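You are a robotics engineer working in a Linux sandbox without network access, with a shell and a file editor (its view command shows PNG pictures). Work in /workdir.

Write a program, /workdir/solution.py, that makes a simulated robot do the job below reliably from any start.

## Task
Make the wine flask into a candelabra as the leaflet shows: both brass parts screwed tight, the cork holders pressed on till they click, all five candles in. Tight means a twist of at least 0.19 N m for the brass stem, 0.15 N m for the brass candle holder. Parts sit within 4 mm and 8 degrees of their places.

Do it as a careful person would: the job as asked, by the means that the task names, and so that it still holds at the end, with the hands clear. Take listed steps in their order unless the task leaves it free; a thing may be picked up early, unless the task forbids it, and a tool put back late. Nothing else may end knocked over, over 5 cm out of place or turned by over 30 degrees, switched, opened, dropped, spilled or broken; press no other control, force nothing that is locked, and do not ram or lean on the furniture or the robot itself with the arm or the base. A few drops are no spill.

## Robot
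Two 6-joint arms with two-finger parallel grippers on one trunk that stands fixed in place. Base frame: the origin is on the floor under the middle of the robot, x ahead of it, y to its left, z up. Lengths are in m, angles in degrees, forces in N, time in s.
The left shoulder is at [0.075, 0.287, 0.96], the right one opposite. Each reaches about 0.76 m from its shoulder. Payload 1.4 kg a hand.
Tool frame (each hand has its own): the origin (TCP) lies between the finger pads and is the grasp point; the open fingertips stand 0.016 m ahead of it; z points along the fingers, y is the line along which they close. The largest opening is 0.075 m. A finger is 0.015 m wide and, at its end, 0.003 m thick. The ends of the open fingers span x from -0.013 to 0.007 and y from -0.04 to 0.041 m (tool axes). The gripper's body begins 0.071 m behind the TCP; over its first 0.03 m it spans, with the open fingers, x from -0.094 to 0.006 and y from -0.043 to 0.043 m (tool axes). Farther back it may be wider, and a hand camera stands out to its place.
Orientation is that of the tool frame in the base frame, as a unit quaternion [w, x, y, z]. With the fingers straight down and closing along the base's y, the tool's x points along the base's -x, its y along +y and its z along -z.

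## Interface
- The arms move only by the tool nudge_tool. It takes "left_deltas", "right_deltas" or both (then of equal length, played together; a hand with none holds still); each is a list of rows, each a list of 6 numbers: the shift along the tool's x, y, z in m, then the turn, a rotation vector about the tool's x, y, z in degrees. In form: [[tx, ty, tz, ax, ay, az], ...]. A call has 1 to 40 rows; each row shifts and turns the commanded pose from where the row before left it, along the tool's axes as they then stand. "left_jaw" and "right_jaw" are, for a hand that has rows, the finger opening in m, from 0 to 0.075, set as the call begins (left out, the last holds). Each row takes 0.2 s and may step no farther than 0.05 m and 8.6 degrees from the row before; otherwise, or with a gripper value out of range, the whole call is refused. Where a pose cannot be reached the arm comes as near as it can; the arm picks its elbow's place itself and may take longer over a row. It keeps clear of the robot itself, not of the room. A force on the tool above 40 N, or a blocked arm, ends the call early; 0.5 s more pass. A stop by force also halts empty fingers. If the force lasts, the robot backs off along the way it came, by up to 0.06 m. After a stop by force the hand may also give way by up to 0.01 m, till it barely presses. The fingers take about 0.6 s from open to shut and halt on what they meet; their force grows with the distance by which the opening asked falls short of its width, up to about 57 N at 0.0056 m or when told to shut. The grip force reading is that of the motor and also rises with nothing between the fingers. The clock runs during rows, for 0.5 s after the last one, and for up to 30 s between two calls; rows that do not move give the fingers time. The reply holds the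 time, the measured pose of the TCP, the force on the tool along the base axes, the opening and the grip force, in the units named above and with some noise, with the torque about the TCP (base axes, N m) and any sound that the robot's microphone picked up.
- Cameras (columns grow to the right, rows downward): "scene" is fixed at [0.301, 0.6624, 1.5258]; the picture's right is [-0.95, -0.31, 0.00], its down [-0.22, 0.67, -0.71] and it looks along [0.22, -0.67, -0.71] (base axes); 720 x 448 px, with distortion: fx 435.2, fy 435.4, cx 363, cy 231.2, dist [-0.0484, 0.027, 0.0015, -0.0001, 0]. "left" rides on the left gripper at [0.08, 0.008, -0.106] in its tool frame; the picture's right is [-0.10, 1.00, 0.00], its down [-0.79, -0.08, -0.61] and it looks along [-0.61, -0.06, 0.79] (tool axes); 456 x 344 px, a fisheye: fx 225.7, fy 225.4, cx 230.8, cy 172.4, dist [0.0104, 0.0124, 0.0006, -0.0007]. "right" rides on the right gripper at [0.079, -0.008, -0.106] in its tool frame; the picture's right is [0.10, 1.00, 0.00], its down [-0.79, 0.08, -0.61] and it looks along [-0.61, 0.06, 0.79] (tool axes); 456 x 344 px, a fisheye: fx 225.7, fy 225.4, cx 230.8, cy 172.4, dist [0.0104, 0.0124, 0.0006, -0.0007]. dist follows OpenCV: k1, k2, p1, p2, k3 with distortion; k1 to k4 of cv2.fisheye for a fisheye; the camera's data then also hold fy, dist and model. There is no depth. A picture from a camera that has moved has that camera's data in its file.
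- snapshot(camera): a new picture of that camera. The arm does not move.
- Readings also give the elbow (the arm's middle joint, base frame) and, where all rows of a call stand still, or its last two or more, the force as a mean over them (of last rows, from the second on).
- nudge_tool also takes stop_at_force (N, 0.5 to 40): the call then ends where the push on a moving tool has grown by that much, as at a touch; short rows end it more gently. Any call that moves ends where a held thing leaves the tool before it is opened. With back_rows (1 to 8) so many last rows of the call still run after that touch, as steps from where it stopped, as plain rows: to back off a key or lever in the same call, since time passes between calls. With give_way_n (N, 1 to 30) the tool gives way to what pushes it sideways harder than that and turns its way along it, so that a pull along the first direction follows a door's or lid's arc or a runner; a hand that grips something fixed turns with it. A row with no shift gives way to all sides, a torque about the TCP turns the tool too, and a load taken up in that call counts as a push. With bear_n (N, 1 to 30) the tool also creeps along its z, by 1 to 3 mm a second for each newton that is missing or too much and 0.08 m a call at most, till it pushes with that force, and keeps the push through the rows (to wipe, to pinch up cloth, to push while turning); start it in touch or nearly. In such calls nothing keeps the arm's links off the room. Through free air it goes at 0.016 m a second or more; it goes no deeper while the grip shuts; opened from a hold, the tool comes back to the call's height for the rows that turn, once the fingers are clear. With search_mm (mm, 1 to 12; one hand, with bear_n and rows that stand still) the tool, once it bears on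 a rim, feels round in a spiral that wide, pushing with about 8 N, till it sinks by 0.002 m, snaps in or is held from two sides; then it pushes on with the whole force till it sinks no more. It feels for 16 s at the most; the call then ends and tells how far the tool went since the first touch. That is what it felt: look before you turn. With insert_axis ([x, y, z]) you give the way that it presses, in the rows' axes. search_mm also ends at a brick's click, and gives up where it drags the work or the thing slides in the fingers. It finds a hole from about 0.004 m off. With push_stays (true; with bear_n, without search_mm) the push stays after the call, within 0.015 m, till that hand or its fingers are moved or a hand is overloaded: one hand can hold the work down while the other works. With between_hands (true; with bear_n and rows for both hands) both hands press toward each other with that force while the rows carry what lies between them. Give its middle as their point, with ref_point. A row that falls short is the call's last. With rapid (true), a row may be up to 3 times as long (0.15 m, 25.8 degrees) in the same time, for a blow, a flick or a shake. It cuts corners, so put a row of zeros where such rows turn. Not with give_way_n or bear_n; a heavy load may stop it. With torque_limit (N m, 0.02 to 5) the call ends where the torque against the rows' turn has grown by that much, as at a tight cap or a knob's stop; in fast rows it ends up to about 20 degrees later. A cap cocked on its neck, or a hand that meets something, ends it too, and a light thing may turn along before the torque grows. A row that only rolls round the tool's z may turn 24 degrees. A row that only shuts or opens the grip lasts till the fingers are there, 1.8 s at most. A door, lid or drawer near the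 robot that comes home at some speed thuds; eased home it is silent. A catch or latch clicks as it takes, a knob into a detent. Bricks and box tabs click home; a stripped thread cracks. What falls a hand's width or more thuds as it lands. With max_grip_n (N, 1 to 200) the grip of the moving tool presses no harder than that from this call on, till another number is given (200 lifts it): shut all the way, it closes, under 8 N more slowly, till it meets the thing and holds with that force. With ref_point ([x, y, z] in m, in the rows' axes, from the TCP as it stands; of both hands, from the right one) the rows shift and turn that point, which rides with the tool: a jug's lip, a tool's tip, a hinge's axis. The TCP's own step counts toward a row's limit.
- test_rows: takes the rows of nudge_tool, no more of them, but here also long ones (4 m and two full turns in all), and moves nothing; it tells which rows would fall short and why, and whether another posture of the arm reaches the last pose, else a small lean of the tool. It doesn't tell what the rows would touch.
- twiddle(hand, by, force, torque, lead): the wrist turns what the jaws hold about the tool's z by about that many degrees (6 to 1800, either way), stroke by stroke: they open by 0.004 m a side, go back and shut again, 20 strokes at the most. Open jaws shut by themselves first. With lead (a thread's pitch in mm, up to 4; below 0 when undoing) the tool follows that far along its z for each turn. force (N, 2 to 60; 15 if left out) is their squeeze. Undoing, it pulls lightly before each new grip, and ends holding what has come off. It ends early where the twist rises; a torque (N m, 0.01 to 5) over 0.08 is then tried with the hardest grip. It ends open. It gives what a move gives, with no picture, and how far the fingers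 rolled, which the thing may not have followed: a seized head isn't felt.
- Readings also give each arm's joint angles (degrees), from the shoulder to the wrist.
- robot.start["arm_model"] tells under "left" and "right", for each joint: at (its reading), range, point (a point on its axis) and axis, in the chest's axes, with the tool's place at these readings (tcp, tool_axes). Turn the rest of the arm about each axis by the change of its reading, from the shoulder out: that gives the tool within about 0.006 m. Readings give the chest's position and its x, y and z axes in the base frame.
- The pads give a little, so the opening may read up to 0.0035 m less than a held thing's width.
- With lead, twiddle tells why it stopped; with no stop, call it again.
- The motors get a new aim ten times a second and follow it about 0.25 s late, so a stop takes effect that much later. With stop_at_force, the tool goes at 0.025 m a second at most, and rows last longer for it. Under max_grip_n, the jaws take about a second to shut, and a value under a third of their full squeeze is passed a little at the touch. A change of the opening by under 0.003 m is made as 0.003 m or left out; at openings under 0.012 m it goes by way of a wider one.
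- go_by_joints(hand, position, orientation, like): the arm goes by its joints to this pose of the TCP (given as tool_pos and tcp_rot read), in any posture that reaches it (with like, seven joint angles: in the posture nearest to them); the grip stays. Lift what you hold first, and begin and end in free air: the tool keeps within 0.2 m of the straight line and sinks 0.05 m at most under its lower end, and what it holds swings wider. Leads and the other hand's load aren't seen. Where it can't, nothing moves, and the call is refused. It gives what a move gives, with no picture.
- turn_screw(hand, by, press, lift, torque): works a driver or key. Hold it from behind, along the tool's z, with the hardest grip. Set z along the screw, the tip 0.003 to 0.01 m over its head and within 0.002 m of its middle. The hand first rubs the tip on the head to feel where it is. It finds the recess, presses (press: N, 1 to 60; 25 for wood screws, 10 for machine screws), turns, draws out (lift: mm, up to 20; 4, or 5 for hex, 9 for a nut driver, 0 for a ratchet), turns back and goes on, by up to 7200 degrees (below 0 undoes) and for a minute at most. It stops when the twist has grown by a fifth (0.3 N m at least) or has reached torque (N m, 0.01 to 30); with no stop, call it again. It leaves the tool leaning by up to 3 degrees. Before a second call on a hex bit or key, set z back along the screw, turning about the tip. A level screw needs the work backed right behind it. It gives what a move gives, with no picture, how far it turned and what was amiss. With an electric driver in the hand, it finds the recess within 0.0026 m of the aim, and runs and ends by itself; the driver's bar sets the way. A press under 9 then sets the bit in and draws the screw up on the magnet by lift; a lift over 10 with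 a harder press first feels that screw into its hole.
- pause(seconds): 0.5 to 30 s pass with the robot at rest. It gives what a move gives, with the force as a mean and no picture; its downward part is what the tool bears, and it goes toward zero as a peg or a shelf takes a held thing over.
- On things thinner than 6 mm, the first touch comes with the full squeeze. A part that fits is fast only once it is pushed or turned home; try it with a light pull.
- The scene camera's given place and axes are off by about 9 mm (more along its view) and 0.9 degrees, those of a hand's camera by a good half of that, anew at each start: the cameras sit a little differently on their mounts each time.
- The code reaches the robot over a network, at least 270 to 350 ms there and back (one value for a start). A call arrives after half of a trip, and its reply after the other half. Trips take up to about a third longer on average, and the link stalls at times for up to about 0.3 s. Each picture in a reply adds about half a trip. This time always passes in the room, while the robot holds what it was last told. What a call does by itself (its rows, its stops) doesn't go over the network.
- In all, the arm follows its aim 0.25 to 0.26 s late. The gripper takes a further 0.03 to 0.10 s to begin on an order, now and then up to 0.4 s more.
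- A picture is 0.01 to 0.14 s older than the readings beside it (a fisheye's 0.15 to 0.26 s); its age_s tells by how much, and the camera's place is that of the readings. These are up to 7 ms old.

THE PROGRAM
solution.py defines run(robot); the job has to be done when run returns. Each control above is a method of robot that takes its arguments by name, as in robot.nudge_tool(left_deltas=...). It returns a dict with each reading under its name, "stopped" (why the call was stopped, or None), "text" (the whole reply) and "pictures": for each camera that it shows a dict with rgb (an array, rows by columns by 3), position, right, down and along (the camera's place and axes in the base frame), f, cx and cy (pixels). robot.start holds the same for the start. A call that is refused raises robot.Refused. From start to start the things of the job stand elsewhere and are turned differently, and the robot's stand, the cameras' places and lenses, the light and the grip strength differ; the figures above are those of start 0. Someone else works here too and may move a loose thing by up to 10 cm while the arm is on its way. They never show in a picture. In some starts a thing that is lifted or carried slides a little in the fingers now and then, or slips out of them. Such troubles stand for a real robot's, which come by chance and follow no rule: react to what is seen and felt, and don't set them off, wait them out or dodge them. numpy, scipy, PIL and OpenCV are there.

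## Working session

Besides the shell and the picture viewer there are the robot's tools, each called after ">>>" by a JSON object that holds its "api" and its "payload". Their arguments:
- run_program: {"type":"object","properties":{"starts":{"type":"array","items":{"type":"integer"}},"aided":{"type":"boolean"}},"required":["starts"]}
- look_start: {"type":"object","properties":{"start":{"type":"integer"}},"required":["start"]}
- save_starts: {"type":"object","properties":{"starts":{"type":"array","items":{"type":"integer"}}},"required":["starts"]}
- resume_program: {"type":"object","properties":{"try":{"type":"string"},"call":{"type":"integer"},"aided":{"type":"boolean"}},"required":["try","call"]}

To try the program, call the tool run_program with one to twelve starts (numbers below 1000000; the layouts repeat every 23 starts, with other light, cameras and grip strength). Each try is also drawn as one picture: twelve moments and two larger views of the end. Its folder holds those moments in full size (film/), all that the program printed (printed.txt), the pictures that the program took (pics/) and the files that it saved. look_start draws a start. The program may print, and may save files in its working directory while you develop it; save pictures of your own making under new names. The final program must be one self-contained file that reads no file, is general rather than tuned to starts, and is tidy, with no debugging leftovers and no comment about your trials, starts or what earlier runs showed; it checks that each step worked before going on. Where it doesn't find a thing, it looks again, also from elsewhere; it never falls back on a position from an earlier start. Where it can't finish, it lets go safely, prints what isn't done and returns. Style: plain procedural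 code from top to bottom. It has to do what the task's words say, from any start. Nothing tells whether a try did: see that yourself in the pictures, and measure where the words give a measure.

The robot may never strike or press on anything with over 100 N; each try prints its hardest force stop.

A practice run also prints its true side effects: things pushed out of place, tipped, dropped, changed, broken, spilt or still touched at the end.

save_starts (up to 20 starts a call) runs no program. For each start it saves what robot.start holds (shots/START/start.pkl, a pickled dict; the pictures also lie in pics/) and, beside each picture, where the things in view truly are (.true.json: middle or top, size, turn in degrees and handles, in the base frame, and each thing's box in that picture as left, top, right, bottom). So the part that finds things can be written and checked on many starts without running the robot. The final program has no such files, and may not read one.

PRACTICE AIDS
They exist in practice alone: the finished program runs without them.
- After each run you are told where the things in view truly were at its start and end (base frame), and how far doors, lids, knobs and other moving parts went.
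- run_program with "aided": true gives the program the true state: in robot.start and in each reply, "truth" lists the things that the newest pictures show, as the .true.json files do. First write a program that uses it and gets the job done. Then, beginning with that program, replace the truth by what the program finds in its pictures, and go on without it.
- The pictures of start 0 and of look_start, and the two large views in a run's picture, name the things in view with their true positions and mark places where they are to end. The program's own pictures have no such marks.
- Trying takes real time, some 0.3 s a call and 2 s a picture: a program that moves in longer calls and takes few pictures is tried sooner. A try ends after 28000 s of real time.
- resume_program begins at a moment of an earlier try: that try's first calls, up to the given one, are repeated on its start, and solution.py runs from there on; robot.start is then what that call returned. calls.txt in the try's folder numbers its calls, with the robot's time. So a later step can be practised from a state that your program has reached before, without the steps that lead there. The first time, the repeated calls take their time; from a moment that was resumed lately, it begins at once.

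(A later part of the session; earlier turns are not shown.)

```bash
cd /workdir && cat src/c_shapes.py src/d_scene.py
```

```text
# ---------------------------------------------------------------- shapes

STEP = 1.0                                  # spacing of the points along an edge
FACETS = level(np.arange(24) * 15.0)


def along(a, b):
    """Evenly spaced points between a and b."""
    count = int(norm(b - a) / STEP) + 1
    return a + np.outer((np.arange(count) + 0.5) / count, b - a)


def lathe(*profile, x=0.0, sign=1, rims=(0, -1)):
    """Convex pieces turned about an upright axis from (radius, height) pairs; sign -1 makes a hollow."""
    profile = np.array(profile, float)
    pieces = []
    for (r0, z0), (r1, z1) in zip(profile, profile[1:]):
        slope = (r1 - r0) / (z1 - z0)
        walls = np.c_[FACETS - slope * UP, slope * z0 - 0.99 * r0 - x * FACETS[:, 0]]
        sides = along(np.array([x, r0, z0, slope]), np.array([x, r1, z1, slope]))
        pieces.append(dict(sign=[sign], planes=[np.r_[walls, [[0, 0, -1, z0], [0, 0, 1, -z1]]]], sides=sides,
                           bounds=[[x, 0, (z0 + z1) / 2, 0, 0, (z1 - z0) / 2, max(r0, r1)]]))
    for r, z in profile[list(rims)]:
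        out = level(np.linspace(0, 360, int(2 * np.pi * r / STEP), endpoint=False))
        pieces.append(dict(edges=np.c_[r * out + [x, 0, z], np.cross(UP, out)]))
    return pieces


def loft(*sections, sign=1):
    """Convex pieces between level rectangles, each given as (z, x0, x1, y0, y1)."""
    rings = np.array([[(x0, y0, z), (x1, y0, z), (x1, y1, z), (x0, y1, z)] for z, x0, x1, y0, y1 in sections], float)
    lines = [(ring[k - 1], ring[k]) for ring in rings[[0, -1]] for k in range(4)]
    pieces = []
    for lower, upper in zip(rings, rings[1:]):
        corners = np.r_[lower, upper]
        lines += zip(lower, upper)
        pieces.append(dict(sign=[sign], planes=[np.resize(ConvexHull(corners).equations, (26, 4))],
                           bounds=[np.r_[corners.min(0) + corners.max(0), np.ptp(corners, axis=0), 0] / 2]))
    return pieces + [dict(edges=along(np.r_[a, unit(b - a)], np.r_[b, unit(b - a)])) for a, b in lines]


def drum(radius, z0, z1, **options):
    return lathe((radius, z0), (radius, z1), **options)


def bore(radius, z0, z1, **options):
    return drum(radius, z0, z1, sign=-1, **options)


def block(length, width, z0, z1, sign=1):
    return loft(*[(z, -length / 2, length / 2, -width / 2, width / 2) for z in (z0, z1)], sign=sign)


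def shape(pieces, colour=None, coloured_from=-np.inf):
    """Joins pieces. The colour is given by the lowest and highest hue, saturation and brightness."""
    empty = dict(sign=np.zeros(0), planes=np.zeros((0, 26, 4)), bounds=np.zeros((0, 7)),
                 edges=np.zeros((0, 6)), sides=np.zeros((0, 4)))
    joined = {key: np.concatenate([none] + [piece.get(key, none) for piece in pieces]) for key, none in empty.items()}
    bounds = joined['bounds'] = joined['bounds'][joined['sign'] > 0]
    half = bounds[:, 3:6] + bounds[:, 6:] * [1, 1, 0]
    low, high = (bounds[:, :3] - half).min(0), (bounds[:, :3] + half).max(0)
    points = np.random.default_rng(0).uniform(np.maximum(low, [-np.inf, -np.inf, coloured_from]), high, (600, 3))
    inside = ((joined['planes'] @ np.c_[points, np.ones(600)].T).max(1) < -2).any(0)
    skin = np.concatenate([joined['edges'][::11, :3]] + [r * FACETS[::2] + [x, 0, z] for x, r, z, _ in joined['sides'][::-20]])
    return dict(joined, colour=colour, core=points[inside][:40], skin=skin, middle=(low + high) / 2, size=high - low)


@cache
def fingers(opening, stout=0):
    sections = np.array(FINGER) + [2 * stout, -2 * stout, stout, opening / 2, opening / 2 + stout]
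    return shape(loft(*sections) + loft(*sections * [1, 1, 1, -1, -1]), ((-60, 0, 0), (300, 1, 0.55)))


def taper(colour):
    """Its colour is checked most near its ends, whose short edges are easily mistaken for others."""
    heights = np.array([1.5, 2.5, 3.5, 5, 7, 9, 18, 28, 38, 48, 58, 66, 70, 72, 74, 76])
    core = (heights[:, None, None] * UP + 4 * FACETS[::6]).reshape(-1, 3)
    return dict(shape(lathe((6.5, 0), (6.5, 75), (1.5, 83.5), rims=(0,)), colour), core=core)


def wooden_arm(notch, web, colour):
    pegs = drum(3, 14, 26.4, x=PEG) + drum(3, 14, 26.4, x=-PEG)
    return shape(block(200, 18, 0, 14) + block(18.4, 18, *notch, sign=-1) + bore(3.45, *web) + pegs, colour)


FINGER = (-63.5, -97, 8, 2.2, 23.6), (-56.5, -60, 8.9, 2.1, 23.2), (-14.8, -27, 7.9, 0, 6.4), (12.5, -7.6, 7, 0, 2)
PALM = shape(loft(*[(z, -75, -14, -30, 30) for z in (-200, -100)], *[(z, -105, 8, -55, 55) for z in (-90, -61)]))
PEG = 86.0
WOODEN = ('dark', 'pale')
CANDLES = ('red', 'white')
SLOTS = np.arange(-2, 3) * 36.0
BRASS = (33, 0.48, 0.1), (75, 1, 9)
WOOD = (28, 0.3, 0.35), (58, 0.68, 9)
SHAPES = {
    'flask': shape(lathe((50, 0), (53.5, 12), (58, 28), (63, 46), (64.2, 62), (61.3, 80), (58, 101), rims=(0,))
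                   + lathe((52, 101), (47, 110), (35.4, 123), (23.5, 136), (16.4, 151), (13.7, 163), (13.2, 176),
                           rims=(0,))
                   + drum(15.9, 176, 182, rims=()) + drum(13.1, 182, 201, rims=(1,)) + bore(8.6, 182, 201, rims=(1,)),
                   ((75, 0.1, 0.08), (150, 0.6, 0.5)), coloured_from=105),
    'stem': shape(drum(18, 0, 22) + bore(14.5, 0, 16, rims=(0,)) + drum(3, 22, 82, rims=(1,)), BRASS),
    'pan': shape(drum(29, 0, 10) + bore(27.4, 2.5, 10, rims=(0,)) + drum(9, 2.5, 10.4, rims=(1,))
                 + bore(3.3, 0, 10.4), ((5, 0.33, 0.2), (31, 1, 9))),
    'dark': wooden_arm((7, 14), (0, 7), ((5, 0.18, 0.12), (60, 0.62, 0.7))),
    'pale': wooden_arm((0, 7), (7, 14), WOOD),
    'bead': shape(lathe((10.5, 0), (13, 7), (13, 17), (10.5, 24)) + bore(3.3, 0, 24), ((-35, 0.15, 0.1), (12, 0.7, 1))),
    'dish': shape(drum(22, 0, 9) + bore(20.4, 2, 9, rims=(0,)) + bore(3.4, 0, 2), ((-60, 0, 0.45), (300, 0.11, 9))),
    'holder': shape(drum(13.8, 0, 28) + bore(7.2, 16, 28, rims=(1,)) + bore(3.3, 0, 10, rims=(0,)), BRASS),
    'cork': shape(drum(12, 0, 28) + bore(7.2, 16, 28, rims=(1,)) + bore(3.3, 0, 10, rims=(0,)),
                  ((25, 0.28, 0.15), (64, 0.85, 9))),
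    'red': taper(((-25, 0.4, 0.1), (17, 1, 9))),
    'white': taper(((-60, 0, 0.4), (110, 0.25, 9))),
    'rack': shape(block(184, 44, 0, 21), WOOD),
}


# ---------------------------------------------------------------- what is where: a Kalman filter over arms and things

THINGS = []
ERROR_SPREAD = np.r_[[1.2, 1.2, 1.2, 2.5, 2.5, 3], [0, .05, .12, .2, .25, .2], [.3] * 6, [5, 3, 3], [.4, .4]]
ERROR_MEAN = np.r_[[0] * 6, [0, .05, 0, .4, .6, .1], [.25, .35, .9, .5, .25, 0], [0, 0, 0], [0, 0]]
PLAY = np.array([0.15, 0.15, 0.15, 0.2, 0.2, 0.2])          # what a joint may be off by from one pose to the next
ON_TABLE = np.array([1, 1, 0.005, 0.01, 0.01, 0.4])         # how a thing that stands on the table may be off


def begin_scene(pictures):
    JOB.update(spread=np.diag(np.tile(np.r_[ERROR_SPREAD, PLAY], 2) ** 2), fallen=set(), unseen=np.ones(GRID.shape[:2]))
    for number, hand in enumerate(HANDS):
        arm, picture = ARM[hand], pictures[hand]
        arm.update(at=slice(29 * number, 29 * number + 29), errors=np.r_[ERROR_MEAN, np.zeros(6)], looked=joints(hand))
        p, R = forward(hand, arm['read'])
        axes = Rotation.from_matrix(np.c_[picture['right'], picture['down'], picture['along']]).as_matrix()
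        mount = (np.array(picture['position']) * 1000 - p) @ R, R.T @ axes
        arm['camera'] = place(dict(number=-1), hand, *mount, [5, 4, 5, 0.45, 0.45, 0.45])
        for kind, form in (('fingers', fingers(round(arm['opening'], 1))), ('palm', PALM)):
            arm[kind] = place(dict(number=-1, kind=kind, form=form), hand, np.zeros(3), np.eye(3), np.zeros(6))


def place(thing, parent, p, R, spread):
    """Sets a thing's pose on its parent (None, a hand or a thing), and how far off it may be."""
    if 'at' not in thing:
        thing['at'] = slice(len(JOB['spread']), len(JOB['spread']) + 6)
        JOB['spread'] = np.pad(JOB['spread'], (0, 6))
    thing.update(parent=parent, p=np.array(p, float), R=R)
    JOB['spread'][thing['at']] = JOB['spread'][:, thing['at']] = 0
    loosen(thing, spread)
    return thing


def add(kind, parent, p, R, spread):
    thing = dict(number=len(JOB['spread']), kind=kind, form=SHAPES[kind], belief=0.0, tints=[], mounted=False)
    THINGS.append(place(thing, parent, p, R, spread))
    return thing


def hang(thing, parent, spread):
    """Lets a thing ride on another parent from now on."""
    (p, R), (origin, axes) = pose(thing), pose(parent)
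    place(thing, parent, (p - origin) @ axes, axes.T @ R, spread)


def loosen(thing, spread):
    JOB['spread'][thing['at'], thing['at']] += np.diag(np.square(spread))


def pose(node):
    if node is None:
        return np.zeros(3), np.eye(3)
    if isinstance(node, str):
        return tool(node)
    p, R = pose(node['parent'])
    return p + R @ node['p'], R @ node['R']


def spot(node, point):
    p, R = pose(node)
    return p + R @ np.asarray(point, float)


def middle(thing):
    return spot(thing, thing['form']['middle'])


def every(*kinds):
    return [thing for thing in THINGS if thing['kind'] in kinds]


def others(*things):
    return [thing for thing in THINGS if thing not in things]


def mounted(*kinds):
    return [thing for thing in every(*kinds) if thing['mounted']]


def rides_on(node, thing):
    return node is thing or (isinstance(node, dict) and rides_on(node['parent'], thing))


def forget(thing):
    THINGS[:] = [other for other in THINGS if not rides_on(other, thing)]


def clearance(points, things):
    """About how far each point is from the nearest of these things."""
    least = np.full(points.shape[:-1], 90.0)
    for thing in things:
        form, (p, R) = thing['form'], pose(thing)
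        local = (points - p) @ R
        near = (abs(local - form['middle']) < form['size'] / 2 + 90).all(-1)
        beyond = abs(local[near][:, None] - form['bounds'][:, :3]) - form['bounds'][:, 3:6]
        aside = norm(beyond[..., :2].clip(0)) - form['bounds'][:, 6]
        least[near] = np.minimum(least[near], np.hypot(aside.clip(0), beyond[..., 2].clip(0)).min(1, initial=90))
    return least


def sensitivity(node, point):
    """How a point that rides on the node shifts, and how the node turns, with each unknown."""
    J = np.zeros((6, len(JOB['spread'])))
    while isinstance(node, dict):
        R = pose(node['parent'])[1]
        lever = np.radians(np.cross(R.T, point - pose(node)[0]).T)
        J[:, node['at']] = np.block([[R, lever], [np.zeros((3, 3)), R]])
        node = node['parent']
    if node:
        p, R = true_pose(node, joints(node), nudged(ARM[node]['errors']))
        p = p + R @ ((point - p[0]) @ R[0])
        J[:, ARM[node]['at']] = np.c_[p[1:] - p[0], turn_vector(R[1:] @ R[0].T)].T / 0.01
    return J


def learn(J, weight, pull, error):
    """Kalman update from a fit with these normal equations and this error of its own."""
    gain = JOB['spread'] @ J.T @ np.linalg.inv(np.eye(len(J)) + weight @ (J @ JOB['spread'] @ J.T + error))
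    change = gain @ pull
    JOB['spread'] -= gain @ weight @ J @ JOB['spread']
    JOB['spread'] = (JOB['spread'] + JOB['spread'].T) / 2
    for arm in ARM.values():
        arm['errors'] = arm['errors'] + change[arm['at']]
    for thing in THINGS + [arm['camera'] for arm in ARM.values()]:
        thing['p'] = thing['p'] + change[thing['at']][:3]
        thing['R'] = turn(change[thing['at']][3:]) @ thing['R']


def allow_for_play():
    """The farther an arm has gone since the last picture, the less is known of its joints' play."""
    for hand, arm in ARM.items():
        kept = np.exp(-norm(joints(hand) - arm['looked']) / 25 - 0.3 * arm.pop('moved', 0))
        play_at = np.arange(29)[23:] + arm['at'].start
        arm['errors'][23:] *= kept
        JOB['spread'][play_at] *= kept
        JOB['spread'][:, play_at] *= kept
        loosen(arm, np.sqrt(1 - kept ** 2) * np.r_[0.01 * ERROR_SPREAD, PLAY])
        arm['looked'] = joints(hand)
        arm['fingers']['form'] = fingers(round(arm['opening'], 1))
```

```bash
cd /workdir && cat src/e_vision.py
```

```text
# ---------------------------------------------------------------- matching shapes to pictures

def develop(hand, raw):
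    """Prepares a hand camera's picture: its edges by direction, its colours and its rays."""
    rgb = np.asarray(raw['rgb'], np.float32)
    picture = dict(hand=hand, camera=ARM[hand]['camera'], focal=np.array([raw['f'], raw['fy']]),
                   centre=np.array([raw['cx'], raw['cy']]), bend=np.r_[1, raw['dist']][::-1])
    tone = cv2.GaussianBlur(130 * (rgb / 130) ** 1.9, (0, 0), 0.6) + 25
    tone = picture['tone'] = 2.5 * tone - 1.5 * tone.mean(2, keepdims=True)
    light = 32 * cv2.blur(tone, (5, 5)).mean(2, keepdims=True)
    dx, dy = (cv2.Scharr(tone, -1, *order) / light for order in ((1, 0), (0, 1)))
    across = np.array([((c * dx + s * dy) ** 2).sum(2) for c, s, _ in level(np.arange(8) * 22.5).astype(np.float32)])
    picture['edges'] = across / (across + 3 * np.roll(across, 4, 0) + 0.05 ** 2)
    pixels = np.stack(np.meshgrid(np.arange(rgb.shape[1]), np.arange(rgb.shape[0])), -1)
    flat = (pixels - picture['centre']) / picture['focal']
    angles = np.linspace(0, 1.5, 200)
    angle = np.interp(norm(flat), angles * np.polyval(picture['bend'], angles ** 2), angles)[..., None]
    picture['rays'] = np.concatenate([unit(flat) * np.sin(angle), np.cos(angle)], -1)
    picture['framed'] = framed(picture, pixels)
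    smooth = cv2.GaussianBlur(rgb, (0, 0), 0.8) + 1
    hsv = cv2.cvtColor(smooth, cv2.COLOR_RGB2HSV)
    green = cv2.inRange(hsv, (130, 0.15, 50), (175, 0.35, 256)) > 0
    if green.sum() > 2000:
        ARM[hand]['white'] = np.median(smooth[green], 0) / [0.78, 1, 0.89]
    hsv = cv2.cvtColor(smooth / np.float32(ARM[hand].get('white', 140)), cv2.COLOR_RGB2HSV)
    hsv[..., 0] = wrap(hsv[..., 0] - 120) + 120
    picture['hsv'] = hsv
    return picture


def coloured(picture, colour):
    return cv2.inRange(picture['hsv'], *np.array(colour, float)) > 0


def framed(picture, pixels):
    size = picture['tone'].shape[1::-1]
    return ((pixels > 2) & (pixels < np.subtract(size, 3))).all(-1) & (norm(pixels - picture['centre']) < 245)


def project(picture, eye, points):
    v = (points - eye[0]) @ eye[1]
    angle = np.arctan2(norm(v[..., :2]), v[..., 2])[..., None]
    return picture['centre'] + picture['focal'] * unit(v[..., :2]) * angle * np.polyval(picture['bend'], angle ** 2)


def behind(form, p, R, eye, points):
    """Which points are hidden from the eye by a shape at this pose."""
    start, ray = (eye - p) @ R, (points - eye) @ R
    share = np.clip(ray @ (form['middle'] - start) / norm(ray) ** 2, 0, 1)
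    near = norm(start + share[:, None] * ray - form['middle']) < norm(form['size']) / 2
    if near.any():
        rate = form['planes'][..., :3] @ ray[near].T + 1e-9
        cut = -(form['planes'] @ np.r_[start, 1])[..., None] / rate
        through = np.where(rate > 0, cut, 1).min(1).clip(0, 1) - np.where(rate < 0, cut, 0).max(1).clip(0, 1)
        near[near] = form['sign'] @ through.clip(0) * norm(ray[near]) > 0.7
    return near


def blockers(hand, *but):
    """All that can be in the way of a hand's camera; the other hand's fingers are taken a little stouter."""
    things = others(*but) + [part for part in (ARM[hand]['fingers'], ARM[hand]['palm']) if part not in but]
    solids = [(thing['form'], *pose(thing)) for thing in things]
    return solids + [(form, *tool(OTHER[hand])) for form in (PALM, fingers(round(ARM[OTHER[hand]]['opening']), 2))]


def in_sight(picture, eye, points, solids):
    clear = framed(picture, project(picture, eye, points))
    for solid in solids:
        clear[clear] = ~behind(*solid, eye[0], points[clear])
    return clear


def outline(form, p, R, eye):
    """Points and directions of the edges and silhouettes that a shape shows to the eye."""
    local = (eye - p) @ R
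    stride = max(1, round(norm(local - form['middle']) / 100 / STEP))
    x, r, z, slope = form['sides'][::stride].T
    cosine = (r + slope * (local[2] - z)) / np.hypot(local[0] - x, local[1])
    rows = [form['edges'][::stride]]
    for side in (-1, 1):
        out = level(np.degrees(np.arctan2(local[1], local[0] - x) + side * np.arccos(cosine.clip(-1, 1))))
        rows.append(np.c_[r[:, None] * out + np.c_[x, 0 * x, z], slope[:, None] * out + UP][abs(cosine) < 1])
    rows = np.concatenate(rows)
    rows = rows[~behind(form, np.zeros(3), np.eye(3), local, rows[:, :3])]
    return p + rows[:, :3] @ R.T, rows[:, 3:] @ R.T


def nearest_edges(picture, pixels, normals, reach):
    """How far along each normal the picture has an edge, and how clear that edge is."""
    steps = np.arange(-reach - 1, reach + 1.1, 0.5)
    sideways = np.array([-1, 0, 1])[:, None, None, None] * (normals[:, None, ::-1] * [1, -1])
    places = (pixels[:, None] + steps[:, None] * normals[:, None] + sideways).astype(np.float32)
    profile = np.mean([cv2.remap(picture['tone'], at, None, cv2.INTER_CUBIC, borderMode=cv2.BORDER_REPLICATE)
                       for at in places], 0)
    slope = norm(profile[:, 2:] - profile[:, :-2]) / profile.mean((1, 2))[:, None]
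    before, here, after = slope[:, :-2], slope[:, 1:-1], slope[:, 2:]
    peak = here * ((here >= before) & (here > after))
    offset = steps[2:-2] + 0.25 * (after - before) / np.maximum(2 * here - before - after, 1e-6) * (peak > 0)
    best = np.arange(len(pixels)), (np.sqrt(peak) * np.exp(-(offset / reach) ** 2)).argmax(1)
    return offset[best], peak[best] ** 2 / (peak[best] ** 2 + 0.04 ** 2)


def leverage(normals):
    """Weights by which the few points at the ends of a long outline count as much as its sides."""
    weights = (normals @ np.linalg.inv(normals.T @ normals / len(normals) + 0.05 * np.eye(2)) * normals).sum(1)
    return weights / weights.sum()


def vote(picture, form, pixels, normals, core, motion):
    """The mix of these motions at which the outline meets most edges and the core most of its colour."""
    mean = motion.mean(0)
    by_shift = mean @ np.linalg.inv(mean.T @ mean + 0.1 * np.eye(2))
    warp = np.matvec((np.eye(len(mean)) - by_shift @ mean.T) @ (motion - mean), normals)
    _, sizes, modes = np.linalg.svd(warp / np.sqrt(len(warp)), full_matrices=False)
    reach = np.minimum(3 * norm(mean.T) + 1, 45).astype(int)
    shifts = np.mgrid[-reach[0]:reach[0] + 1, -reach[1]:reach[1] + 1].reshape(2, -1).T
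    last = np.subtract(picture['tone'].shape[1::-1], 1)
    base = -0.008 * norm(shifts @ by_shift.T) ** 2
    if len(core):
        x, y = (core.round().astype(int) + shifts[:, None]).clip(0, last).T
        base += 0.5 * coloured(picture, form['colour'])[y, x].mean(0)
    some = slice(None, None, len(pixels) // 200 + 1)
    way = (heading(normals[some]) / 22.5).round().astype(int)[:, None] % 8
    steps, results = min(int(1.3 * sizes[0]), 6), []
    for amount in np.arange(-steps, steps + 1) * 2.5 / max(steps, 2):
        x, y = ((pixels + amount * modes[0] @ motion)[some].round().astype(int) + shifts[:, None]).clip(0, last).T
        votes = leverage(normals[some]) @ picture['edges'][way, y, x] + base - 0.008 * amount ** 2
        results.append((votes.max(), amount, by_shift @ shifts[votes.argmax()] + amount * modes[0]))
    return max(results)[2]


def fitting_error(form, R, ray, focal):
    """What blur, shadows and gleams may add to a fit's shift, turn and stoutness."""
    grain = norm(ray) / focal
    shift = (0.15 * grain) ** 2 * np.eye(3) + np.outer(ray, ray) * (0.4 * grain / form['size'].max()) ** 2
    turned = (55 * grain) ** 2 / (norm(form['size']) ** 2 - form['size'] ** 2)
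    return block_diag(shift, R * turned @ R.T, 0.25 ** 2)


def match(picture, form, p, R, spread, solids, focus=None):
    """Fits a shape to the picture, from a pose that may be off by spread (shift and turn at its focus)."""
    eye = pose(picture['camera'])
    pivot = form['middle'] if focus is None else (focus - p) @ R
    centre = p + R @ pivot
    error = fitting_error(form, R, centre - eye[0], picture['focal'][0])
    spread = np.pad(spread, (0, 1)) + error
    change = np.zeros(7)
    for reach in (0, 4, 3, 2, 1.5, 1.5):
        axes = turn(change[3:6]) @ R
        origin = centre + change[:3] - axes @ pivot
        points, directions = outline(form, origin, axes, eye[0])
        clear = in_sight(picture, eye, points, solids)
        shown = clear.mean()
        if focus is not None:
            clear &= norm(points - focus) < 60
        if clear.sum() < 10:
            return dict(score=0, colour=0, shown=0, surprise=0, merit=0)
        points, directions = points[clear], directions[clear]
        pixels = project(picture, eye, points)
        by_shift = (project(picture, eye, points[:, None] + 0.1 * np.eye(3)) - pixels[:, None]) / 0.1
        by_turn = np.radians(np.cross((points - centre - change[:3])[..., None], by_shift, axis=1))
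        motion = np.concatenate([by_shift, by_turn], 1)
        normals = unit(np.vecmat(directions, by_shift))[:, ::-1] * [1, -1]
        core = origin + form['core'] @ axes.T
        core = project(picture, eye, core[in_sight(picture, eye, core, solids)])
        if not reach:
            unit_changes = np.linalg.cholesky(spread[:6, :6])
            change[:6] = unit_changes @ vote(picture, form, pixels, normals, core, unit_changes.T @ motion)
            continue
        outward = np.sign(((pixels - project(picture, eye, centre + change[:3])) * normals).sum(1))
        J = np.c_[np.matvec(motion, normals), outward]
        pixels = pixels + change[6].clip(-1, 1) * outward[:, None] * normals
        offset, clarity = nearest_edges(picture, pixels, normals, reach)
        weights = clarity / (1 + (offset / (0.4 * reach)) ** 2) / (0.6 ** 2 + len(J) / 400)
        weight, pull = J.T * weights @ J, J.T * weights @ (offset + J @ change)
        change = spread @ np.linalg.solve(np.eye(7) + weight @ spread, pull)
    x, y = pixels.round().astype(int).T
    aligned = picture['edges'][(heading(normals) / 22.5).round().astype(int) % 8, y, x]
    x, y = core.round().astype(int).T
    score = leverage(normals) @ (np.sqrt(clarity * aligned) * np.exp(-offset ** 2))
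    surprise = change @ np.linalg.solve(spread, change)
    return dict(p=origin, R=axes, weight=weight, pull=pull, error=error, pixels=pixels, shown=shown, change=change,
                score=score, surprise=surprise, merit=score - 0.004 * surprise, tints=picture['hsv'][y, x],
                colour=coloured(picture, form['colour'])[y, x].mean() if len(core) else 1)


def track(picture, thing, focus=None, least=0.5, upset=None, of=None):
    """Looks for a thing where it is expected and learns from a good fit. If it fits poorly there,
    it may have been upset by that much, itself or with the thing that it is part of."""
    centre = middle(thing) if focus is None else focus
    J = sensitivity(thing, centre) - sensitivity(picture['camera'], centre)
    spread, solids = J @ JOB['spread'] @ J.T, blockers(picture['hand'], thing)
    fit = dict(match(picture, thing['form'], *pose(thing), spread, solids, focus), upset=False)
    if upset is not None and fit['merit'] < (0.72 if focus is None else least):
        own = J[:, (of or thing)['at']]
        other = match(picture, thing['form'], *pose(thing), spread + own * np.square(upset) @ own.T, solids, focus)
        if other['merit'] > fit['merit'] + 0.08 + 0.5 * max(fit['colour'] - other['colour'], 0):
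            fit = dict(other, upset=True)
    fit['good'] = fit['score'] > least + 0.05 * fit['upset'] and fit['surprise'] < 30
    fit['good'] &= thing['parent'] is not None or focus is not None or (fit['colour'] > 0.3 and fit['shown'] > 0.4)
    if fit['good']:
        if fit['upset']:
            loosen(of or thing, upset)
        doubt = max(1, 9 - 10 * fit['score']) * max(1, fit['surprise'] / 6)
        learn(np.pad(J, ((0, 1), (0, 0))), fit['weight'] / doubt, fit['pull'] / doubt, fit['error'] * doubt)
    note(picture, thing, fit)
    return fit


def photograph(hand):
    allow_for_play()
    return develop(hand, JOB['robot'].snapshot(camera=hand)['pictures'][hand])
```

```bash
cd /workdir && cat src/f_survey.py
```

```text
# ---------------------------------------------------------------- finding the things on the table

KIT = dict(flask=1, rack=1, pan=1, bead=1, stem=1, pale=1, dark=1, dish=5, holder=1, cork=4, red=4, white=1)
NAMES = dict(flask='flask', rack='candle rack', pan='copper pan', bead='bead', stem='brass stem', pale='pale arm',
             dark='dark arm', dish='drip dish', holder='brass holder', cork='cork holder', red='red candle',
             white='white candle')
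TWINS = {('cork', 'holder'): ([0.01, 1, 0], 1.03), ('dark', 'pale'): ([0, 0, 1], 0.66)}
TABLE_GREEN = (125, 0.14, 0.4), (178, 0.36, 9)
TABLE_LILAC = (235, 0.14, 0.4), (285, 0.4, 9)
PAPER = (-60, 0, 0.4), (300, 0.13, 9)
ON_ITS_ROD = spin(1, 104)                   # the stem when it lies on its cap's edge and the end of its rod
CELL = 5
GRID = np.stack(np.mgrid[100:950:CELL, -660:650:CELL, TABLE:TABLE + 1], -1)[:, :, 0]


def ground(picture, height=0.0):
    """Where each pixel's ray comes down to this height over the table."""
    eye, axes = pose(picture['camera'])
    rays = picture['rays'] @ axes.T
    return eye + rays * (TABLE + height - eye[2]) / np.minimum(rays[..., 2:], -0.01)


def bare(picture):
    return (coloured(picture, TABLE_GREEN) | coloured(picture, TABLE_LILAC)) & picture['framed']


def on_grid(layer, points):
    cells = ((points - GRID[0, 0])[..., :2] / CELL + 0.5).clip(0, np.subtract(layer.shape, 1)).astype(int)
    return layer[cells[..., 0], cells[..., 1]]


def depth_in(region):
    return CELL * cv2.distanceTransform(np.uint8(region), cv2.DIST_L2, 5).clip(0, 200)


def chart(picture):
    """Maps the table: how far each cell is from its edge, from anything on it and from the leaflet."""
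    eye = pose(picture['camera'])
    layers = np.uint8(np.dstack([bare(picture), coloured(picture, PAPER)]))
    layers = cv2.remap(layers, project(picture, eye, GRID).astype(np.float32), None, cv2.INTER_NEAREST)
    layers *= norm(GRID - eye[0])[..., None] < 2 * (eye[0][2] - TABLE)
    JOB['bare'] = JOB.get('bare', False) | (cv2.morphologyEx(layers[..., 0], cv2.MORPH_OPEN, np.ones((4, 4))) > 0)
    paper = cv2.morphologyEx(layers[..., 1], cv2.MORPH_CLOSE, np.ones((3, 3)))
    JOB['paper'] = JOB.get('paper', False) | (cv2.morphologyEx(paper, cv2.MORPH_OPEN, np.ones((4, 4))) > 0)
    table = np.zeros_like(paper)
    wide = np.argwhere(cv2.morphologyEx(np.uint8(JOB['bare']), cv2.MORPH_OPEN, np.ones((15, 15))))
    if len(wide):
        cv2.fillConvexPoly(table, cv2.convexHull(np.int32(wide[:, ::-1])), 1)
    _, labels, stats, _ = cv2.connectedComponentsWithStats(np.uint8(JOB['paper'] & ~JOB['bare']))
    leaflet = (labels > 0) & (stats[labels, cv2.CC_STAT_AREA] > 400) & (GRID[..., 0] > 450)
    clutter = cv2.morphologyEx(table * ~JOB['bare'] * (abs(GRID[..., 1] + 100) > 450), cv2.MORPH_OPEN, np.ones((12, 12)))
    JOB.update(inside=depth_in(np.pad(table[1:-1, 1:-1], 1)), free=depth_in(JOB['bare']),
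               leaflet=depth_in(~leaflet), clutter=depth_in(clutter == 0))


def unexplained(picture):
    """The pixels that look at the table and show no known thing."""
    points = ground(picture)[::2, ::2]
    clear = on_grid(JOB['inside'], points) > 10
    clear[clear] = in_sight(picture, pose(picture['camera']), points[clear], blockers(picture['hand']))
    return cv2.erode(cv2.resize(np.uint8(clear), picture['tone'].shape[1::-1]), np.ones((3, 3))) > 0


def settle(kind, centre, R):
    """The nearest pose in which a part with its middle over this point rests on the table."""
    form = SHAPES[kind]
    if abs(R[2, 2]) > 0.7:
        R = turn_onto(R[:, 2], np.sign(R[2, 2]) * UP) @ R
    elif kind in WOODEN:
        R = turn_onto(R[:, 1], np.sign(R[2, 1]) * UP) @ R
    else:
        R = spin(2, heading(R[:, 2])) @ (ON_ITS_ROD if kind == 'stem' and R[2, 2] < -0.12 else spin(1, 90))
    centres, halves, radii = np.split(form['bounds'], [3, 6], 1)
    lowest = (centres @ R[2] - halves @ abs(R[2]) - radii[:, 0] * norm(R[2, :2])).min()
    return np.r_[(centre - R @ form['middle'])[:2], TABLE - lowest], R


def resting(kind, points, fallen):
    """The poses in which a part may rest so as to cover these points."""
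    form = SHAPES[kind]
    lengthwise = heading(np.linalg.eigh(np.cov(points[:, :2].T))[1][:, 1])
    ways = [spin(2, lengthwise)]
    if kind in CANDLES:
        ways += list(spin(2, lengthwise + np.array([0, 180])) @ spin(1, 90))
    elif kind == 'stem' or (fallen and kind in ('bead', 'holder', 'cork')):
        for lying in [spin(1, 90)] + [ON_ITS_ROD] * (kind == 'stem'):
            ways += list(spin(2, np.arange(0, 360, 20)) @ lying)
    elif fallen and kind in WOODEN:
        ways += list(ways[0] @ spin(0, [-90, 90]))
    if fallen and kind in ('pan', 'dish', 'holder', 'cork', 'dark', 'pale'):
        ways.append(ways[0] @ spin(0, 180))
    return [settle(kind, points.mean(0) + R @ (form['middle'] - form['core'].mean(0)), R) for R in ways]


def likeness(fit):
    """Ranks a fit. A part that is upside down hides its hollow, so its outline fits more easily."""
    return fit['shown'] > 0.7 and fit['score'] + 0.2 * fit['colour'] - 0.15 * (fit['R'][2, 2] < -0.7)


def candidates(picture, kind, clear):
    """Fits of one kind of part to the patches of its colour that the table surrounds."""
    form, solids, eye = SHAPES[kind], blockers(picture['hand']), pose(picture['camera'])[0]
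    alike = coloured(picture, form['colour'])
    patches = cv2.morphologyEx(np.uint8(alike & clear), cv2.MORPH_OPEN, np.ones((2, 2)))
    count, labels = cv2.connectedComponents(cv2.morphologyEx(patches, cv2.MORPH_CLOSE, np.ones((4, 4))))
    places = ground(picture, 125 if kind == 'flask' else 0.6 * form['size'].min())
    spread = np.diag((ON_TABLE * (12 + form['size'].max() / 25)) ** 2 + np.array([0, 0, 8, 2, 2, 0]) ** 2)
    for label in range(1, count):
        points = places[labels == label]
        extent = norm(np.ptp(points, axis=0)) / form['size'].max()
        if len(points) < 25 or not 0.4 < extent < 3.5 or norm(points.mean(0) - eye) > min(560, 3 * (eye[2] - TABLE)):
            continue
        fits = [match(picture, form, p, R, spread, solids) for p, R in resting(kind, points, kind in JOB['fallen'])]
        fit = dict(max(fits, key=likeness), kind=kind)
        note(picture, None, fit)
        if fit['shown'] > 0.7 and fit['score'] > 0.58 and fit['colour'] > 0.5:
            hull = cv2.fillConvexPoly(np.zeros_like(patches), cv2.convexHull(np.int32(fit['pixels'])), 1)
            ring = cv2.dilate(hull, np.ones((13, 13))) > cv2.dilate(hull, np.ones((7, 7)))
            if bare(picture)[ring].mean() > 0.35 + (alike & ~hull.astype(bool))[ring].mean():
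                yield fit


def confirm(thing, fit):
    """Keeps count of how well a thing was seen, and tells parts of one shape apart by their tint."""
    thing['belief'] = min(thing['belief'] + fit['score'], 2 + fit['score'])
    for kinds, (weights, limit) in TWINS.items():
        if thing['kind'] in kinds and len(fit['tints']) > 30:
            thing['tints'].append(np.median(fit['tints'] @ weights))
            thing['kind'] = kinds[int(np.mean(thing['tints']) > limit)]
            thing['form'] = SHAPES[thing['kind']]


def discover(picture):
    """Adds the parts that the picture shows and that aren't known yet: first those that hide others."""
    eye = pose(picture['camera'])[0]
    small = ['stem', 'pan', 'bead', 'holder', 'cork', 'dish', *JOB['fallen'] & {'red', 'white'}]
    for kinds in (['flask'], ['rack', 'pale', 'dark'], small):
        clear = unexplained(picture)
        fits = [fit for kind in kinds for fit in candidates(picture, kind, clear)]
        for fit in sorted(fits, key=lambda fit: 0.01 * fit['surprise'] - fit['score'] - 0.3 * fit['colour']):
            kind, form = fit['kind'], SHAPES[fit['kind']]
            ray = fit['p'] + fit['R'] @ form['middle'] - eye
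            p, R = settle(kind, eye, fit['R'])
            p[:2] += ray[:2] * (p + R @ form['middle'] - eye)[2] / ray[2]
            if clearance(p + form['core'] @ R.T, THINGS).min() < 1:
                continue
            thing = add(kind, None, p, R, ON_TABLE * 5)
            J = sensitivity(picture['camera'], p) * (ON_TABLE > 0.1)[:, None]
            J[:, thing['at']] += np.eye(6)
            JOB['spread'][thing['at']] = J @ JOB['spread']
            JOB['spread'][:, thing['at']] = JOB['spread'] @ J.T
            for x in SLOTS if kind == 'rack' else ():
                add('red', thing, [x, 0, 5], np.eye(3), [0.5, 0.5, 0.3, 1, 1, 0])
            fit = track(picture, thing)
            if fit['good']:
                confirm(thing, fit)
            else:
                forget(thing)


def find_again(picture, thing):
    """Looks all over the picture for the flask or the rack, which take their parts along when they are moved."""
    riders = [other for other in THINGS if rides_on(other, thing)]
    THINGS[:] = others(*riders)
    fits = list(candidates(picture, thing['kind'], unexplained(picture)))
    THINGS.extend(riders)
    for fit in fits:
        if 8 < norm(fit['p'] - thing['p']) < 130:
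            turned = wrap(heading(fit['R'][:, 0]) - heading(thing['R'][:, 0]), 180) * (thing['kind'] == 'rack')
            place(thing, None, np.r_[fit['p'][:2], TABLE], spin(2, turned) @ thing['R'], 8 * ON_TABLE)
            say('FOUND AGAIN', thing['kind'], thing['p'])
            track(picture, thing)


def take_bearings(picture, *but):
    """Tracks what rests on the table, which tells where the camera truly is. Returns the things with their fits."""
    eye = pose(picture['camera'])[0]
    near = [thing for kind in KIT for thing in every(kind)
            if thing['parent'] is None and thing not in but and norm(thing['p'] - eye) < 560]
    return [(thing, track(picture, thing, least=0.55)) for thing in near]


def study(picture):
    """Takes in all that a picture of the table shows."""
    hand = picture['hand']
    if not ARM[hand]['held']:
        track(picture, ARM[hand]['fingers'], least=0.45)
    for thing, fit in take_bearings(picture):
        if fit['good']:
            confirm(thing, fit)
        elif fit['shown'] > 0.5 and thing['kind'] in ('flask', 'rack') and mounted('flask'):
            find_again(picture, thing)
        elif fit['shown'] > 0.8 and fit['score'] < 0.45:
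            thing['belief'] -= 1.2 - fit['colour']
            if thing['belief'] < 0:
                forget(thing)
    chart(picture)
    discover(picture)
    for rack in every('rack'):
        candles = [thing for thing in THINGS if thing['parent'] is rack]
        if len(candles) == len(SLOTS):
            tell_white(picture, candles)
    eye = pose(picture['camera'])
    seen = norm(GRID - eye[0]) < min(520, 2.5 * (eye[0][2] - TABLE))
    seen[seen] = in_sight(picture, eye, GRID[seen], blockers(hand))
    JOB['unseen'] *= np.where(depth_in(seen) > 20, 0.2, 1)


def tell_white(picture, candles):
    """The white candle is the one that has shown the least red."""
    eye, red = pose(picture['camera']), coloured(picture, SHAPES['red']['colour'])
    for candle in candles:
        points = np.linspace(spot(candle, 25 * UP), spot(candle, 70 * UP), 10)
        points = points[in_sight(picture, eye, points, blockers(picture['hand'], candle))]
        x, y = project(picture, eye, points).round().astype(int).T
        candle['tints'] += list(red[y, x] - 0.5)
    white = min(candles, key=lambda candle: sum(candle['tints']))
    for candle in candles:
        candle['kind'] = 'white' if candle is white else 'red'
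        candle['form'] = SHAPES[candle['kind']]
```

```bash
cd /workdir && cat src/g_plan.py
```

```text
# ---------------------------------------------------------------- planning ways, views and grasps

CAMERA_TILT = 37.7
LIFT = 50
PLATFORM = np.array([[0, 0, 830], [190, 410, 45]])      # the robot's own stand: middle and half size
LINKS = np.array([(0, 70), (0.33, 55), (0.66, 55), (1, 75), (1.25, 80),     # balls from shoulder (0) to wrist (3)
                  (1.5, 62), (1.7, 54), (1.85, 48), (2, 48), (2.5, 52), (3, 56)])
SWEEP = np.array([7, 7, 6, 4, 3, 2])        # about how far the hand goes for a degree of each joint
HOLDS = {                                   # width, heights at which to pinch, squeeze and weight in N
    'flask': (30, [168], 200, 15), 'stem': (36, [11], 200, 1), 'pan': (58, [9.5], 40, 0.5),
    'dark': (18, [9.5], 200, 0.3), 'pale': (18, [9.5], 200, 0.3), 'bead': (26, [13], 40, 0.1),
    'dish': (44, [9], 40, 0.2), 'holder': (27.6, [17], 200, 1), 'cork': (24, [17], 200, 0),
    'red': (13, [30, 45, 60], 30, 0.1), 'white': (13, [30, 45, 60], 30, 0.1)}


@cache
def hand_balls(opening):
    """Balls (x, y, z, radius) that fill a hand with its camera, in tool axes."""
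    sections = np.array(FINGER + ((16, -2, 2, 0, 1),))
    filling = [(x, y, -80, 22) for x in (-86, -61, -36, -11) for y in (-32, 0, 32)]
    filling += [(x, side * (opening / 2 + 17), z, 14) for x, z in ((-90, -66), (-90, -80), (-68, -66), (0, -66))
                for side in (-1, 1)]
    filling += [(-44, 0, -125, 40), (10, 0, -122, 18), (35, 0, -122, 18), (60, 0, -120, 18),
                (88, -9, -117, 18), (88, 9, -117, 18)]
    for z in (15, 11, 3, -6, -16, -28, -41, -54):
        back, front, inner, outer = (np.interp(z, sections[:, 0], column) for column in sections.T[1:])
        r = (outer - inner) / 2
        filling += [(x, side * (opening / 2 + inner + r), z, r)
                    for x in np.linspace(back + r, front - r, 2 + (z < 0)) for side in (-1, 1)]
    return np.array(filling)


def balls(hand, q, opening, held=None):
    """The centres and radii of balls that fill an arm and what it holds."""
    local = hand_balls(round(opening))
    if held:
        local = np.r_[local, np.pad(held['p'] + held['form']['skin'] @ held['R'].T, ((0, 0), (0, 1)))]
    p, R = true_pose(hand, q, ARM[hand]['errors'])
    links = (1 - abs(LINKS[:, :1] - np.arange(4))).clip(0) @ np.stack(chain(hand, q)[0][:4], -2)
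    return np.concatenate([links, p[..., None, :] + local[:, :3] @ R.mT], -2), np.r_[LINKS[:, 1], local[:, 3]]


def room(points, things, hand=None):
    """About how far points are from these things, from this hand's arm and from all that stands around."""
    height = points[..., 2] - TABLE
    limits = [clearance(points, things), height, 870 - points[..., 0],
              norm((abs(points - PLATFORM[0]) - PLATFORM[1]).clip(0))]
    if JOB.get('surveyed') and every('flask'):
        limits += [np.maximum(on_grid(JOB['leaflet'], points - height[..., None] * [0.3, 0, 0]), height - 330),
                   np.maximum(on_grid(JOB['clutter'], points), height - 100)]
    else:
        limits.append(np.maximum(230 - points[..., 0], height - 215))
    if hand:
        centres, radii = balls(hand, joints(hand), ARM[hand]['opening'], ARM[hand]['held'])
        limits.append((cdist(points.reshape(-1, 3), centres) - radii - 26).min(1).reshape(height.shape))
    return np.min(limits, 0)


def gaps(hand, q, opening, things=None):
    """How far an arm keeps from these things; with none given, with its load and from all else."""
    held = ARM[hand]['held'] if things is None else None
    centres, radii = balls(hand, q, opening, held)
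    centres, radii = centres[:, 5:], radii[5:]
    free = room(centres, others(held), OTHER[hand]) if things is None else room(centres, things)
    free = np.minimum(free, norm((centres - SHOULDER[hand])[..., :2]) - 70 + 200 * (radii > 46)) - radii
    if held:
        return np.minimum(free.min(1), 8 + 0.4 * on_grid(JOB['inside'], forward(hand, q)[0]))
    return free.min(1)


def spare(hand, q, opening, ends, wanted):
    """By how much the gaps are wider than needed; near the ends of a way, less is needed."""
    gap = gaps(hand, np.r_[ends, q], opening)
    return gap[2:] - np.minimum(wanted, (gap[:2] - 3 + wanted / 100 * cdist(q * SWEEP, ends * SWEEP)).min(1))


def waypoints(hand, ends):
    """Random joint angles above and behind both ends of a way, and in the free air between."""
    p, R = forward(hand, ends)
    offsets = DICE.normal(size=(30, 2, 3)) * 0.3 + DICE.random((30, 2, 1)) * UP - DICE.random((30, 2, 1)) * R[..., 2]
    near = inverse(hand, p + unit(offsets) * np.geomspace(25, 330, 30)[:, None, None], R)
    swing, reach, height, pitch = DICE.uniform([-60, 220, -110, 0], [60, 450, 140, 60], (40, 4)).T
    far = inverse(hand, SHOULDER[hand] + reach[:, None] * level(swing) + np.outer(height, UP), attitude(swing, pitch))
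    return np.concatenate([q[margin > 3] for q, margin in (near, far)])


def route(hand, goal, opening):
    """A clear way through joint space, or None. Only the legs of the shortest way so far are tested."""
    ends = np.array([joints(hand), goal])
    for wanted in (22, 22, 14, 7):
        nodes = np.r_[waypoints(hand, ends), ARM[hand].get('trail', ends)[1:-1]]
        nodes = np.r_[ends, nodes[spare(hand, nodes, opening, ends, wanted) > 0]]
        legs = (nodes - nodes[:, None]) * SWEEP
        costs, tested = norm(legs) + 60, np.zeros(legs.shape[:2], bool)
        for _ in range(100):
            onward, path = dijkstra(costs, indices=1, return_predecessors=True)[1], [0]
            if onward[0] < 0:
                break
            while path[-1] != 1:
                path.append(onward[path[-1]])
            untested = [leg for leg in zip(path, path[1:]) if not tested[leg]]
            if not untested:
                return nodes[path]
            a, b = untested[0]
            tested[a, b] = tested[b, a] = True
            q = np.linspace(nodes[a], nodes[b], int(norm(legs[a, b]) / 12) + 5)
            margins = spare(hand, q, opening, ends, wanted)
            if margins.min() < 0:
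                snag = ((q[margins.argmin()] - nodes) * SWEEP)[:, None]
                share = (np.vecdot(snag, legs) / (norm(legs) ** 2 + 1)).clip(0, 1)
                costs[(norm(share[..., None] * legs - snag) < 45) & ~tested] *= 1.3
                costs[a, b] = costs[b, a] = np.inf
    return None


def travel(hand, p, R, jaw=None):
    """Takes the tool to a pose by a clear way, easing into and out of each leg."""
    goal, margin = aim(hand, p, R)
    path = route(hand, goal, ARM[hand]['opening']) if margin > 0 else None
    if path is None:
        raise RuntimeError('no clear way for the %s arm' % hand)
    ARM[hand]['trail'], rows = path, []
    for a, b in zip(path, path[1:]):
        count = int(max(norm((b - a) * SWEEP) / 36, norm(b - a) / 6)) + 3
        rows += list(a + np.outer(0.5 - 0.5 * np.cos(np.linspace(0, np.pi, count)[1:]), b - a))
    follow(hand, rows, still=3)
    if jaw is not None and abs(jaw - ARM[hand]['opening']) > 3:
        grip(hand, jaw)


def park(hand):
    p = np.array([250, -400 * SIDE[hand], 1030])
    if norm(tool(hand)[0] - p) > 30:
        travel(hand, p, attitude(0, 20))


def viewpoint(hand, target, slopes, across=np.zeros(3), sink=0):
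    """The cost and the pose of the best view of a point: near, clear, not through the fingers, across a direction,
    and with room for the other hand to sink that far."""
    distance, swing, slope, aside, above = DICE.uniform([170, -80, slopes[0], -25, 12],
                                                        [360, 80, slopes[1], 25, 28], (900, 5)).T
    swing += heading(target - SHOULDER[hand])
    sight = attitude(swing, 90 - slope)[..., 2]
    R = attitude(swing + aside, 90 - slope - CAMERA_TILT + above)
    p = target - distance[:, None] * sight - R @ ARM[hand]['camera']['p']
    q, margin = aim(hand, p, R)
    cost = np.where(margin > 4, distance / 80 + 3 * (sight @ across) ** 2 + (aside / 50) ** 2, np.inf)
    ok = np.isfinite(cost)
    gap = np.min([gaps(hand, aim(hand, p[ok] + rise * UP, R[ok])[0], ARM[hand]['opening']) for rise in {0, sink}], 0)
    view = room(target - sight[ok, None] * np.arange(45, 170, 12)[:, None], THINGS, OTHER[hand]).min(1)
    cost[ok] += np.where(gap > 18, 20 / gap.clip(1), np.inf) + 12 / (view.clip(0) + 3)
    return cost.min(), hand, p[cost.argmin()], R[cost.argmin()]


def wide(kind):
    """How far the fingers open around a part."""
    return min(OPEN, HOLDS[kind][0] + (14 if kind in CANDLES else 24))


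@cache
def grasps(kind):
    """Tool poses in a part's axes, by grasp and by the part's symmetry, and how poor each grasp is.
    From a poorness of 4 on, a grasp only serves to shift the part."""
    wooden, heights = kind in WOODEN, HOLDS[kind][1]
    ways = [(-27 * wooden, height, 0, pitch, 0, min(2, ((pitch - 37) / 20) ** 2) + 1.5 * (pitch < 0))
            for height in heights for pitch in range(-110, 146, 5)]
    if wooden:
        ways += [(-PEG, 23, yaw, pitch, 0, 8) for yaw in range(0, 360, 15) for pitch in (0, 15, 30, 45, 55)]
    elif kind == 'stem':
        ways += [(-12, 11, 0, 90, roll, 6) for roll in (-90, 90)]
    elif kind not in ('flask', *CANDLES):
        top = SHAPES[kind]['size'][2]
        for pitch in range(44, 62, 2):
            ways += [(0, 1.35 * heights[0], 0, pitch, 0, 4), (-3, min(1.55 * heights[0], top + 3), 0, pitch, 0, 7)]
        ways += [(-x, top - z, 0, pitch + 180, 0, 4 + poor) for x, z, _, pitch, _, poor in ways if 25 < abs(pitch) < 56]
        ways += [(0, top / 2, 0, 90, roll, 8) for roll in (-90, 90) if top > 20]
    x, height, yaw, pitch, roll, poor = np.array(ways).T
    symmetries = spin(2, np.arange(0, 360, 180 if wooden else 10))
    R = symmetries @ attitude(yaw, pitch, roll)[:, None]
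    return np.matvec(symmetries, np.c_[x, 0 * x, height][:, None]) - R @ PINCH, R, poor[:, None]


def efforts(hand, kind, p, R, rise, things, least=4):
    """How awkward it is to come down to each tool pose from this far above;
    infinite where it is out of reach or leaves less than the least gap."""
    cost = np.where(abs(R[..., 2, 1]) < 0.4, (R[..., 2, 1] / 0.15) ** 2, np.inf)
    for height, opening in ((4, wide(kind)), (rise, wide(kind)), (rise / 3, HOLDS[kind][0])):
        ok = np.isfinite(cost)
        q, margin = aim(hand, p[ok] + height * UP, R[ok])
        gap, reached = np.full(len(q), -99.0), margin > max(least, 1)
        gap[reached] = gaps(hand, q[reached], opening, things)
        strain = 5 / margin.clip(1) + ((q[:, 4] - 90) / 90) ** 2 + (q[:, 5] / 120) ** 2 + (q[:, 0] / 70) ** 2
        strain += (q[:, 0] - 48).clip(0) ** 2 / 30 + (50 - q[:, 2]).clip(0) ** 2 / 80
        cost[ok] += np.where(gap > least, strain + 6 / gap.clip(1) - gap.clip(None, 0), np.inf)
    return cost


def options(kind, p, R, rise, things):
    """The efforts of holding a part at this pose, by hand, grasp and symmetry."""
    points, axes, _ = grasps(kind)
    return np.array([efforts(hand, kind, p + points @ R.T, R @ axes, rise, things) for hand in HANDS])


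def picks(thing, ghosts=()):
    return options(thing['kind'], *pose(thing), LIFT, others(thing) + list(ghosts)) + grasps(thing['kind'])[2]


def best_grasp(kind, here, there):
    """The cost, the hand and the grasp that suit two sets of options best. After setbacks, chance has a say."""
    total = here + there.min(2, keepdims=True)
    total += JOB['setbacks'] * (0.3 * DICE.random(total.shape) + DICE.uniform(-0.7, 0.7, (2, 1, 1)))
    hand, *index = np.unravel_index(total.argmin(), total.shape)
    return total.min(), HANDS[hand], [part[tuple(index)] for part in grasps(kind)[:2]]


def holding(thing, p, R):
    """The tool pose that brings a held thing to this pose."""
    R = R @ thing['R'].T
    return p - R @ thing['p'], R


def turns_of(thing, p, R, rise):
    """The turns that leave a held part looking as at this pose, after their efforts."""
    turns = R @ spin(2, np.arange(0, 360, 180 if thing['kind'] in WOODEN else 5))
    return efforts(thing['parent'], thing['kind'], *holding(thing, p + 3 * UP, turns), rise, others(thing), -6), turns


def handiest(thing, p, R, rise):
    cost, turns = turns_of(thing, p, R, rise)
    if np.isinf(cost.min()):
        raise RuntimeError('the %s does not lie in the fingers as it should' % NAMES[thing['kind']])
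    return turns[cost.argmin()]


def free_places(thing, ghosts, count):
    """Random poses in which a part would rest on the bare table, the roomiest first: upright, as it lies or lay,
    on its side if that is upside down, and as it hangs in fingers that point down."""
    before = thing['lay'] if thing['parent'] in HANDS else pose(thing)[1]
    ways = [np.eye(3), ON_ITS_ROD if thing['kind'] == 'stem' else before] + [spin(0, 90)] * 3 * (before[2, 2] < -0.7).item()
    ways += [attitude(0, 10) @ thing['R']] * (thing['parent'] in HANDS)
    found = []
    for cell in DICE.permutation(GRID[(JOB['free'] > 20) & (GRID[..., 0] < 600) & (abs(GRID[..., 1] + 50) < 480)])[:2500]:
        p, R = settle(thing['kind'], cell, spin(2, DICE.uniform(0, 360)) @ ways[len(found) % len(ways)])
        skin = p + thing['form']['skin'] @ R.T
        margin = min(on_grid(JOB['free'], skin).min() - 8, on_grid(JOB['inside'], skin).min() - 35, 25)
        if margin > 0 and (margin := min(margin, clearance(skin, others(thing) + ghosts).min() - 24)) > 0:
            found.append((-margin, len(found), p, R))
            if len(found) == 2 * count:
                break
    return [(p, R) for _, _, p, R in sorted(found)[:count]]
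```

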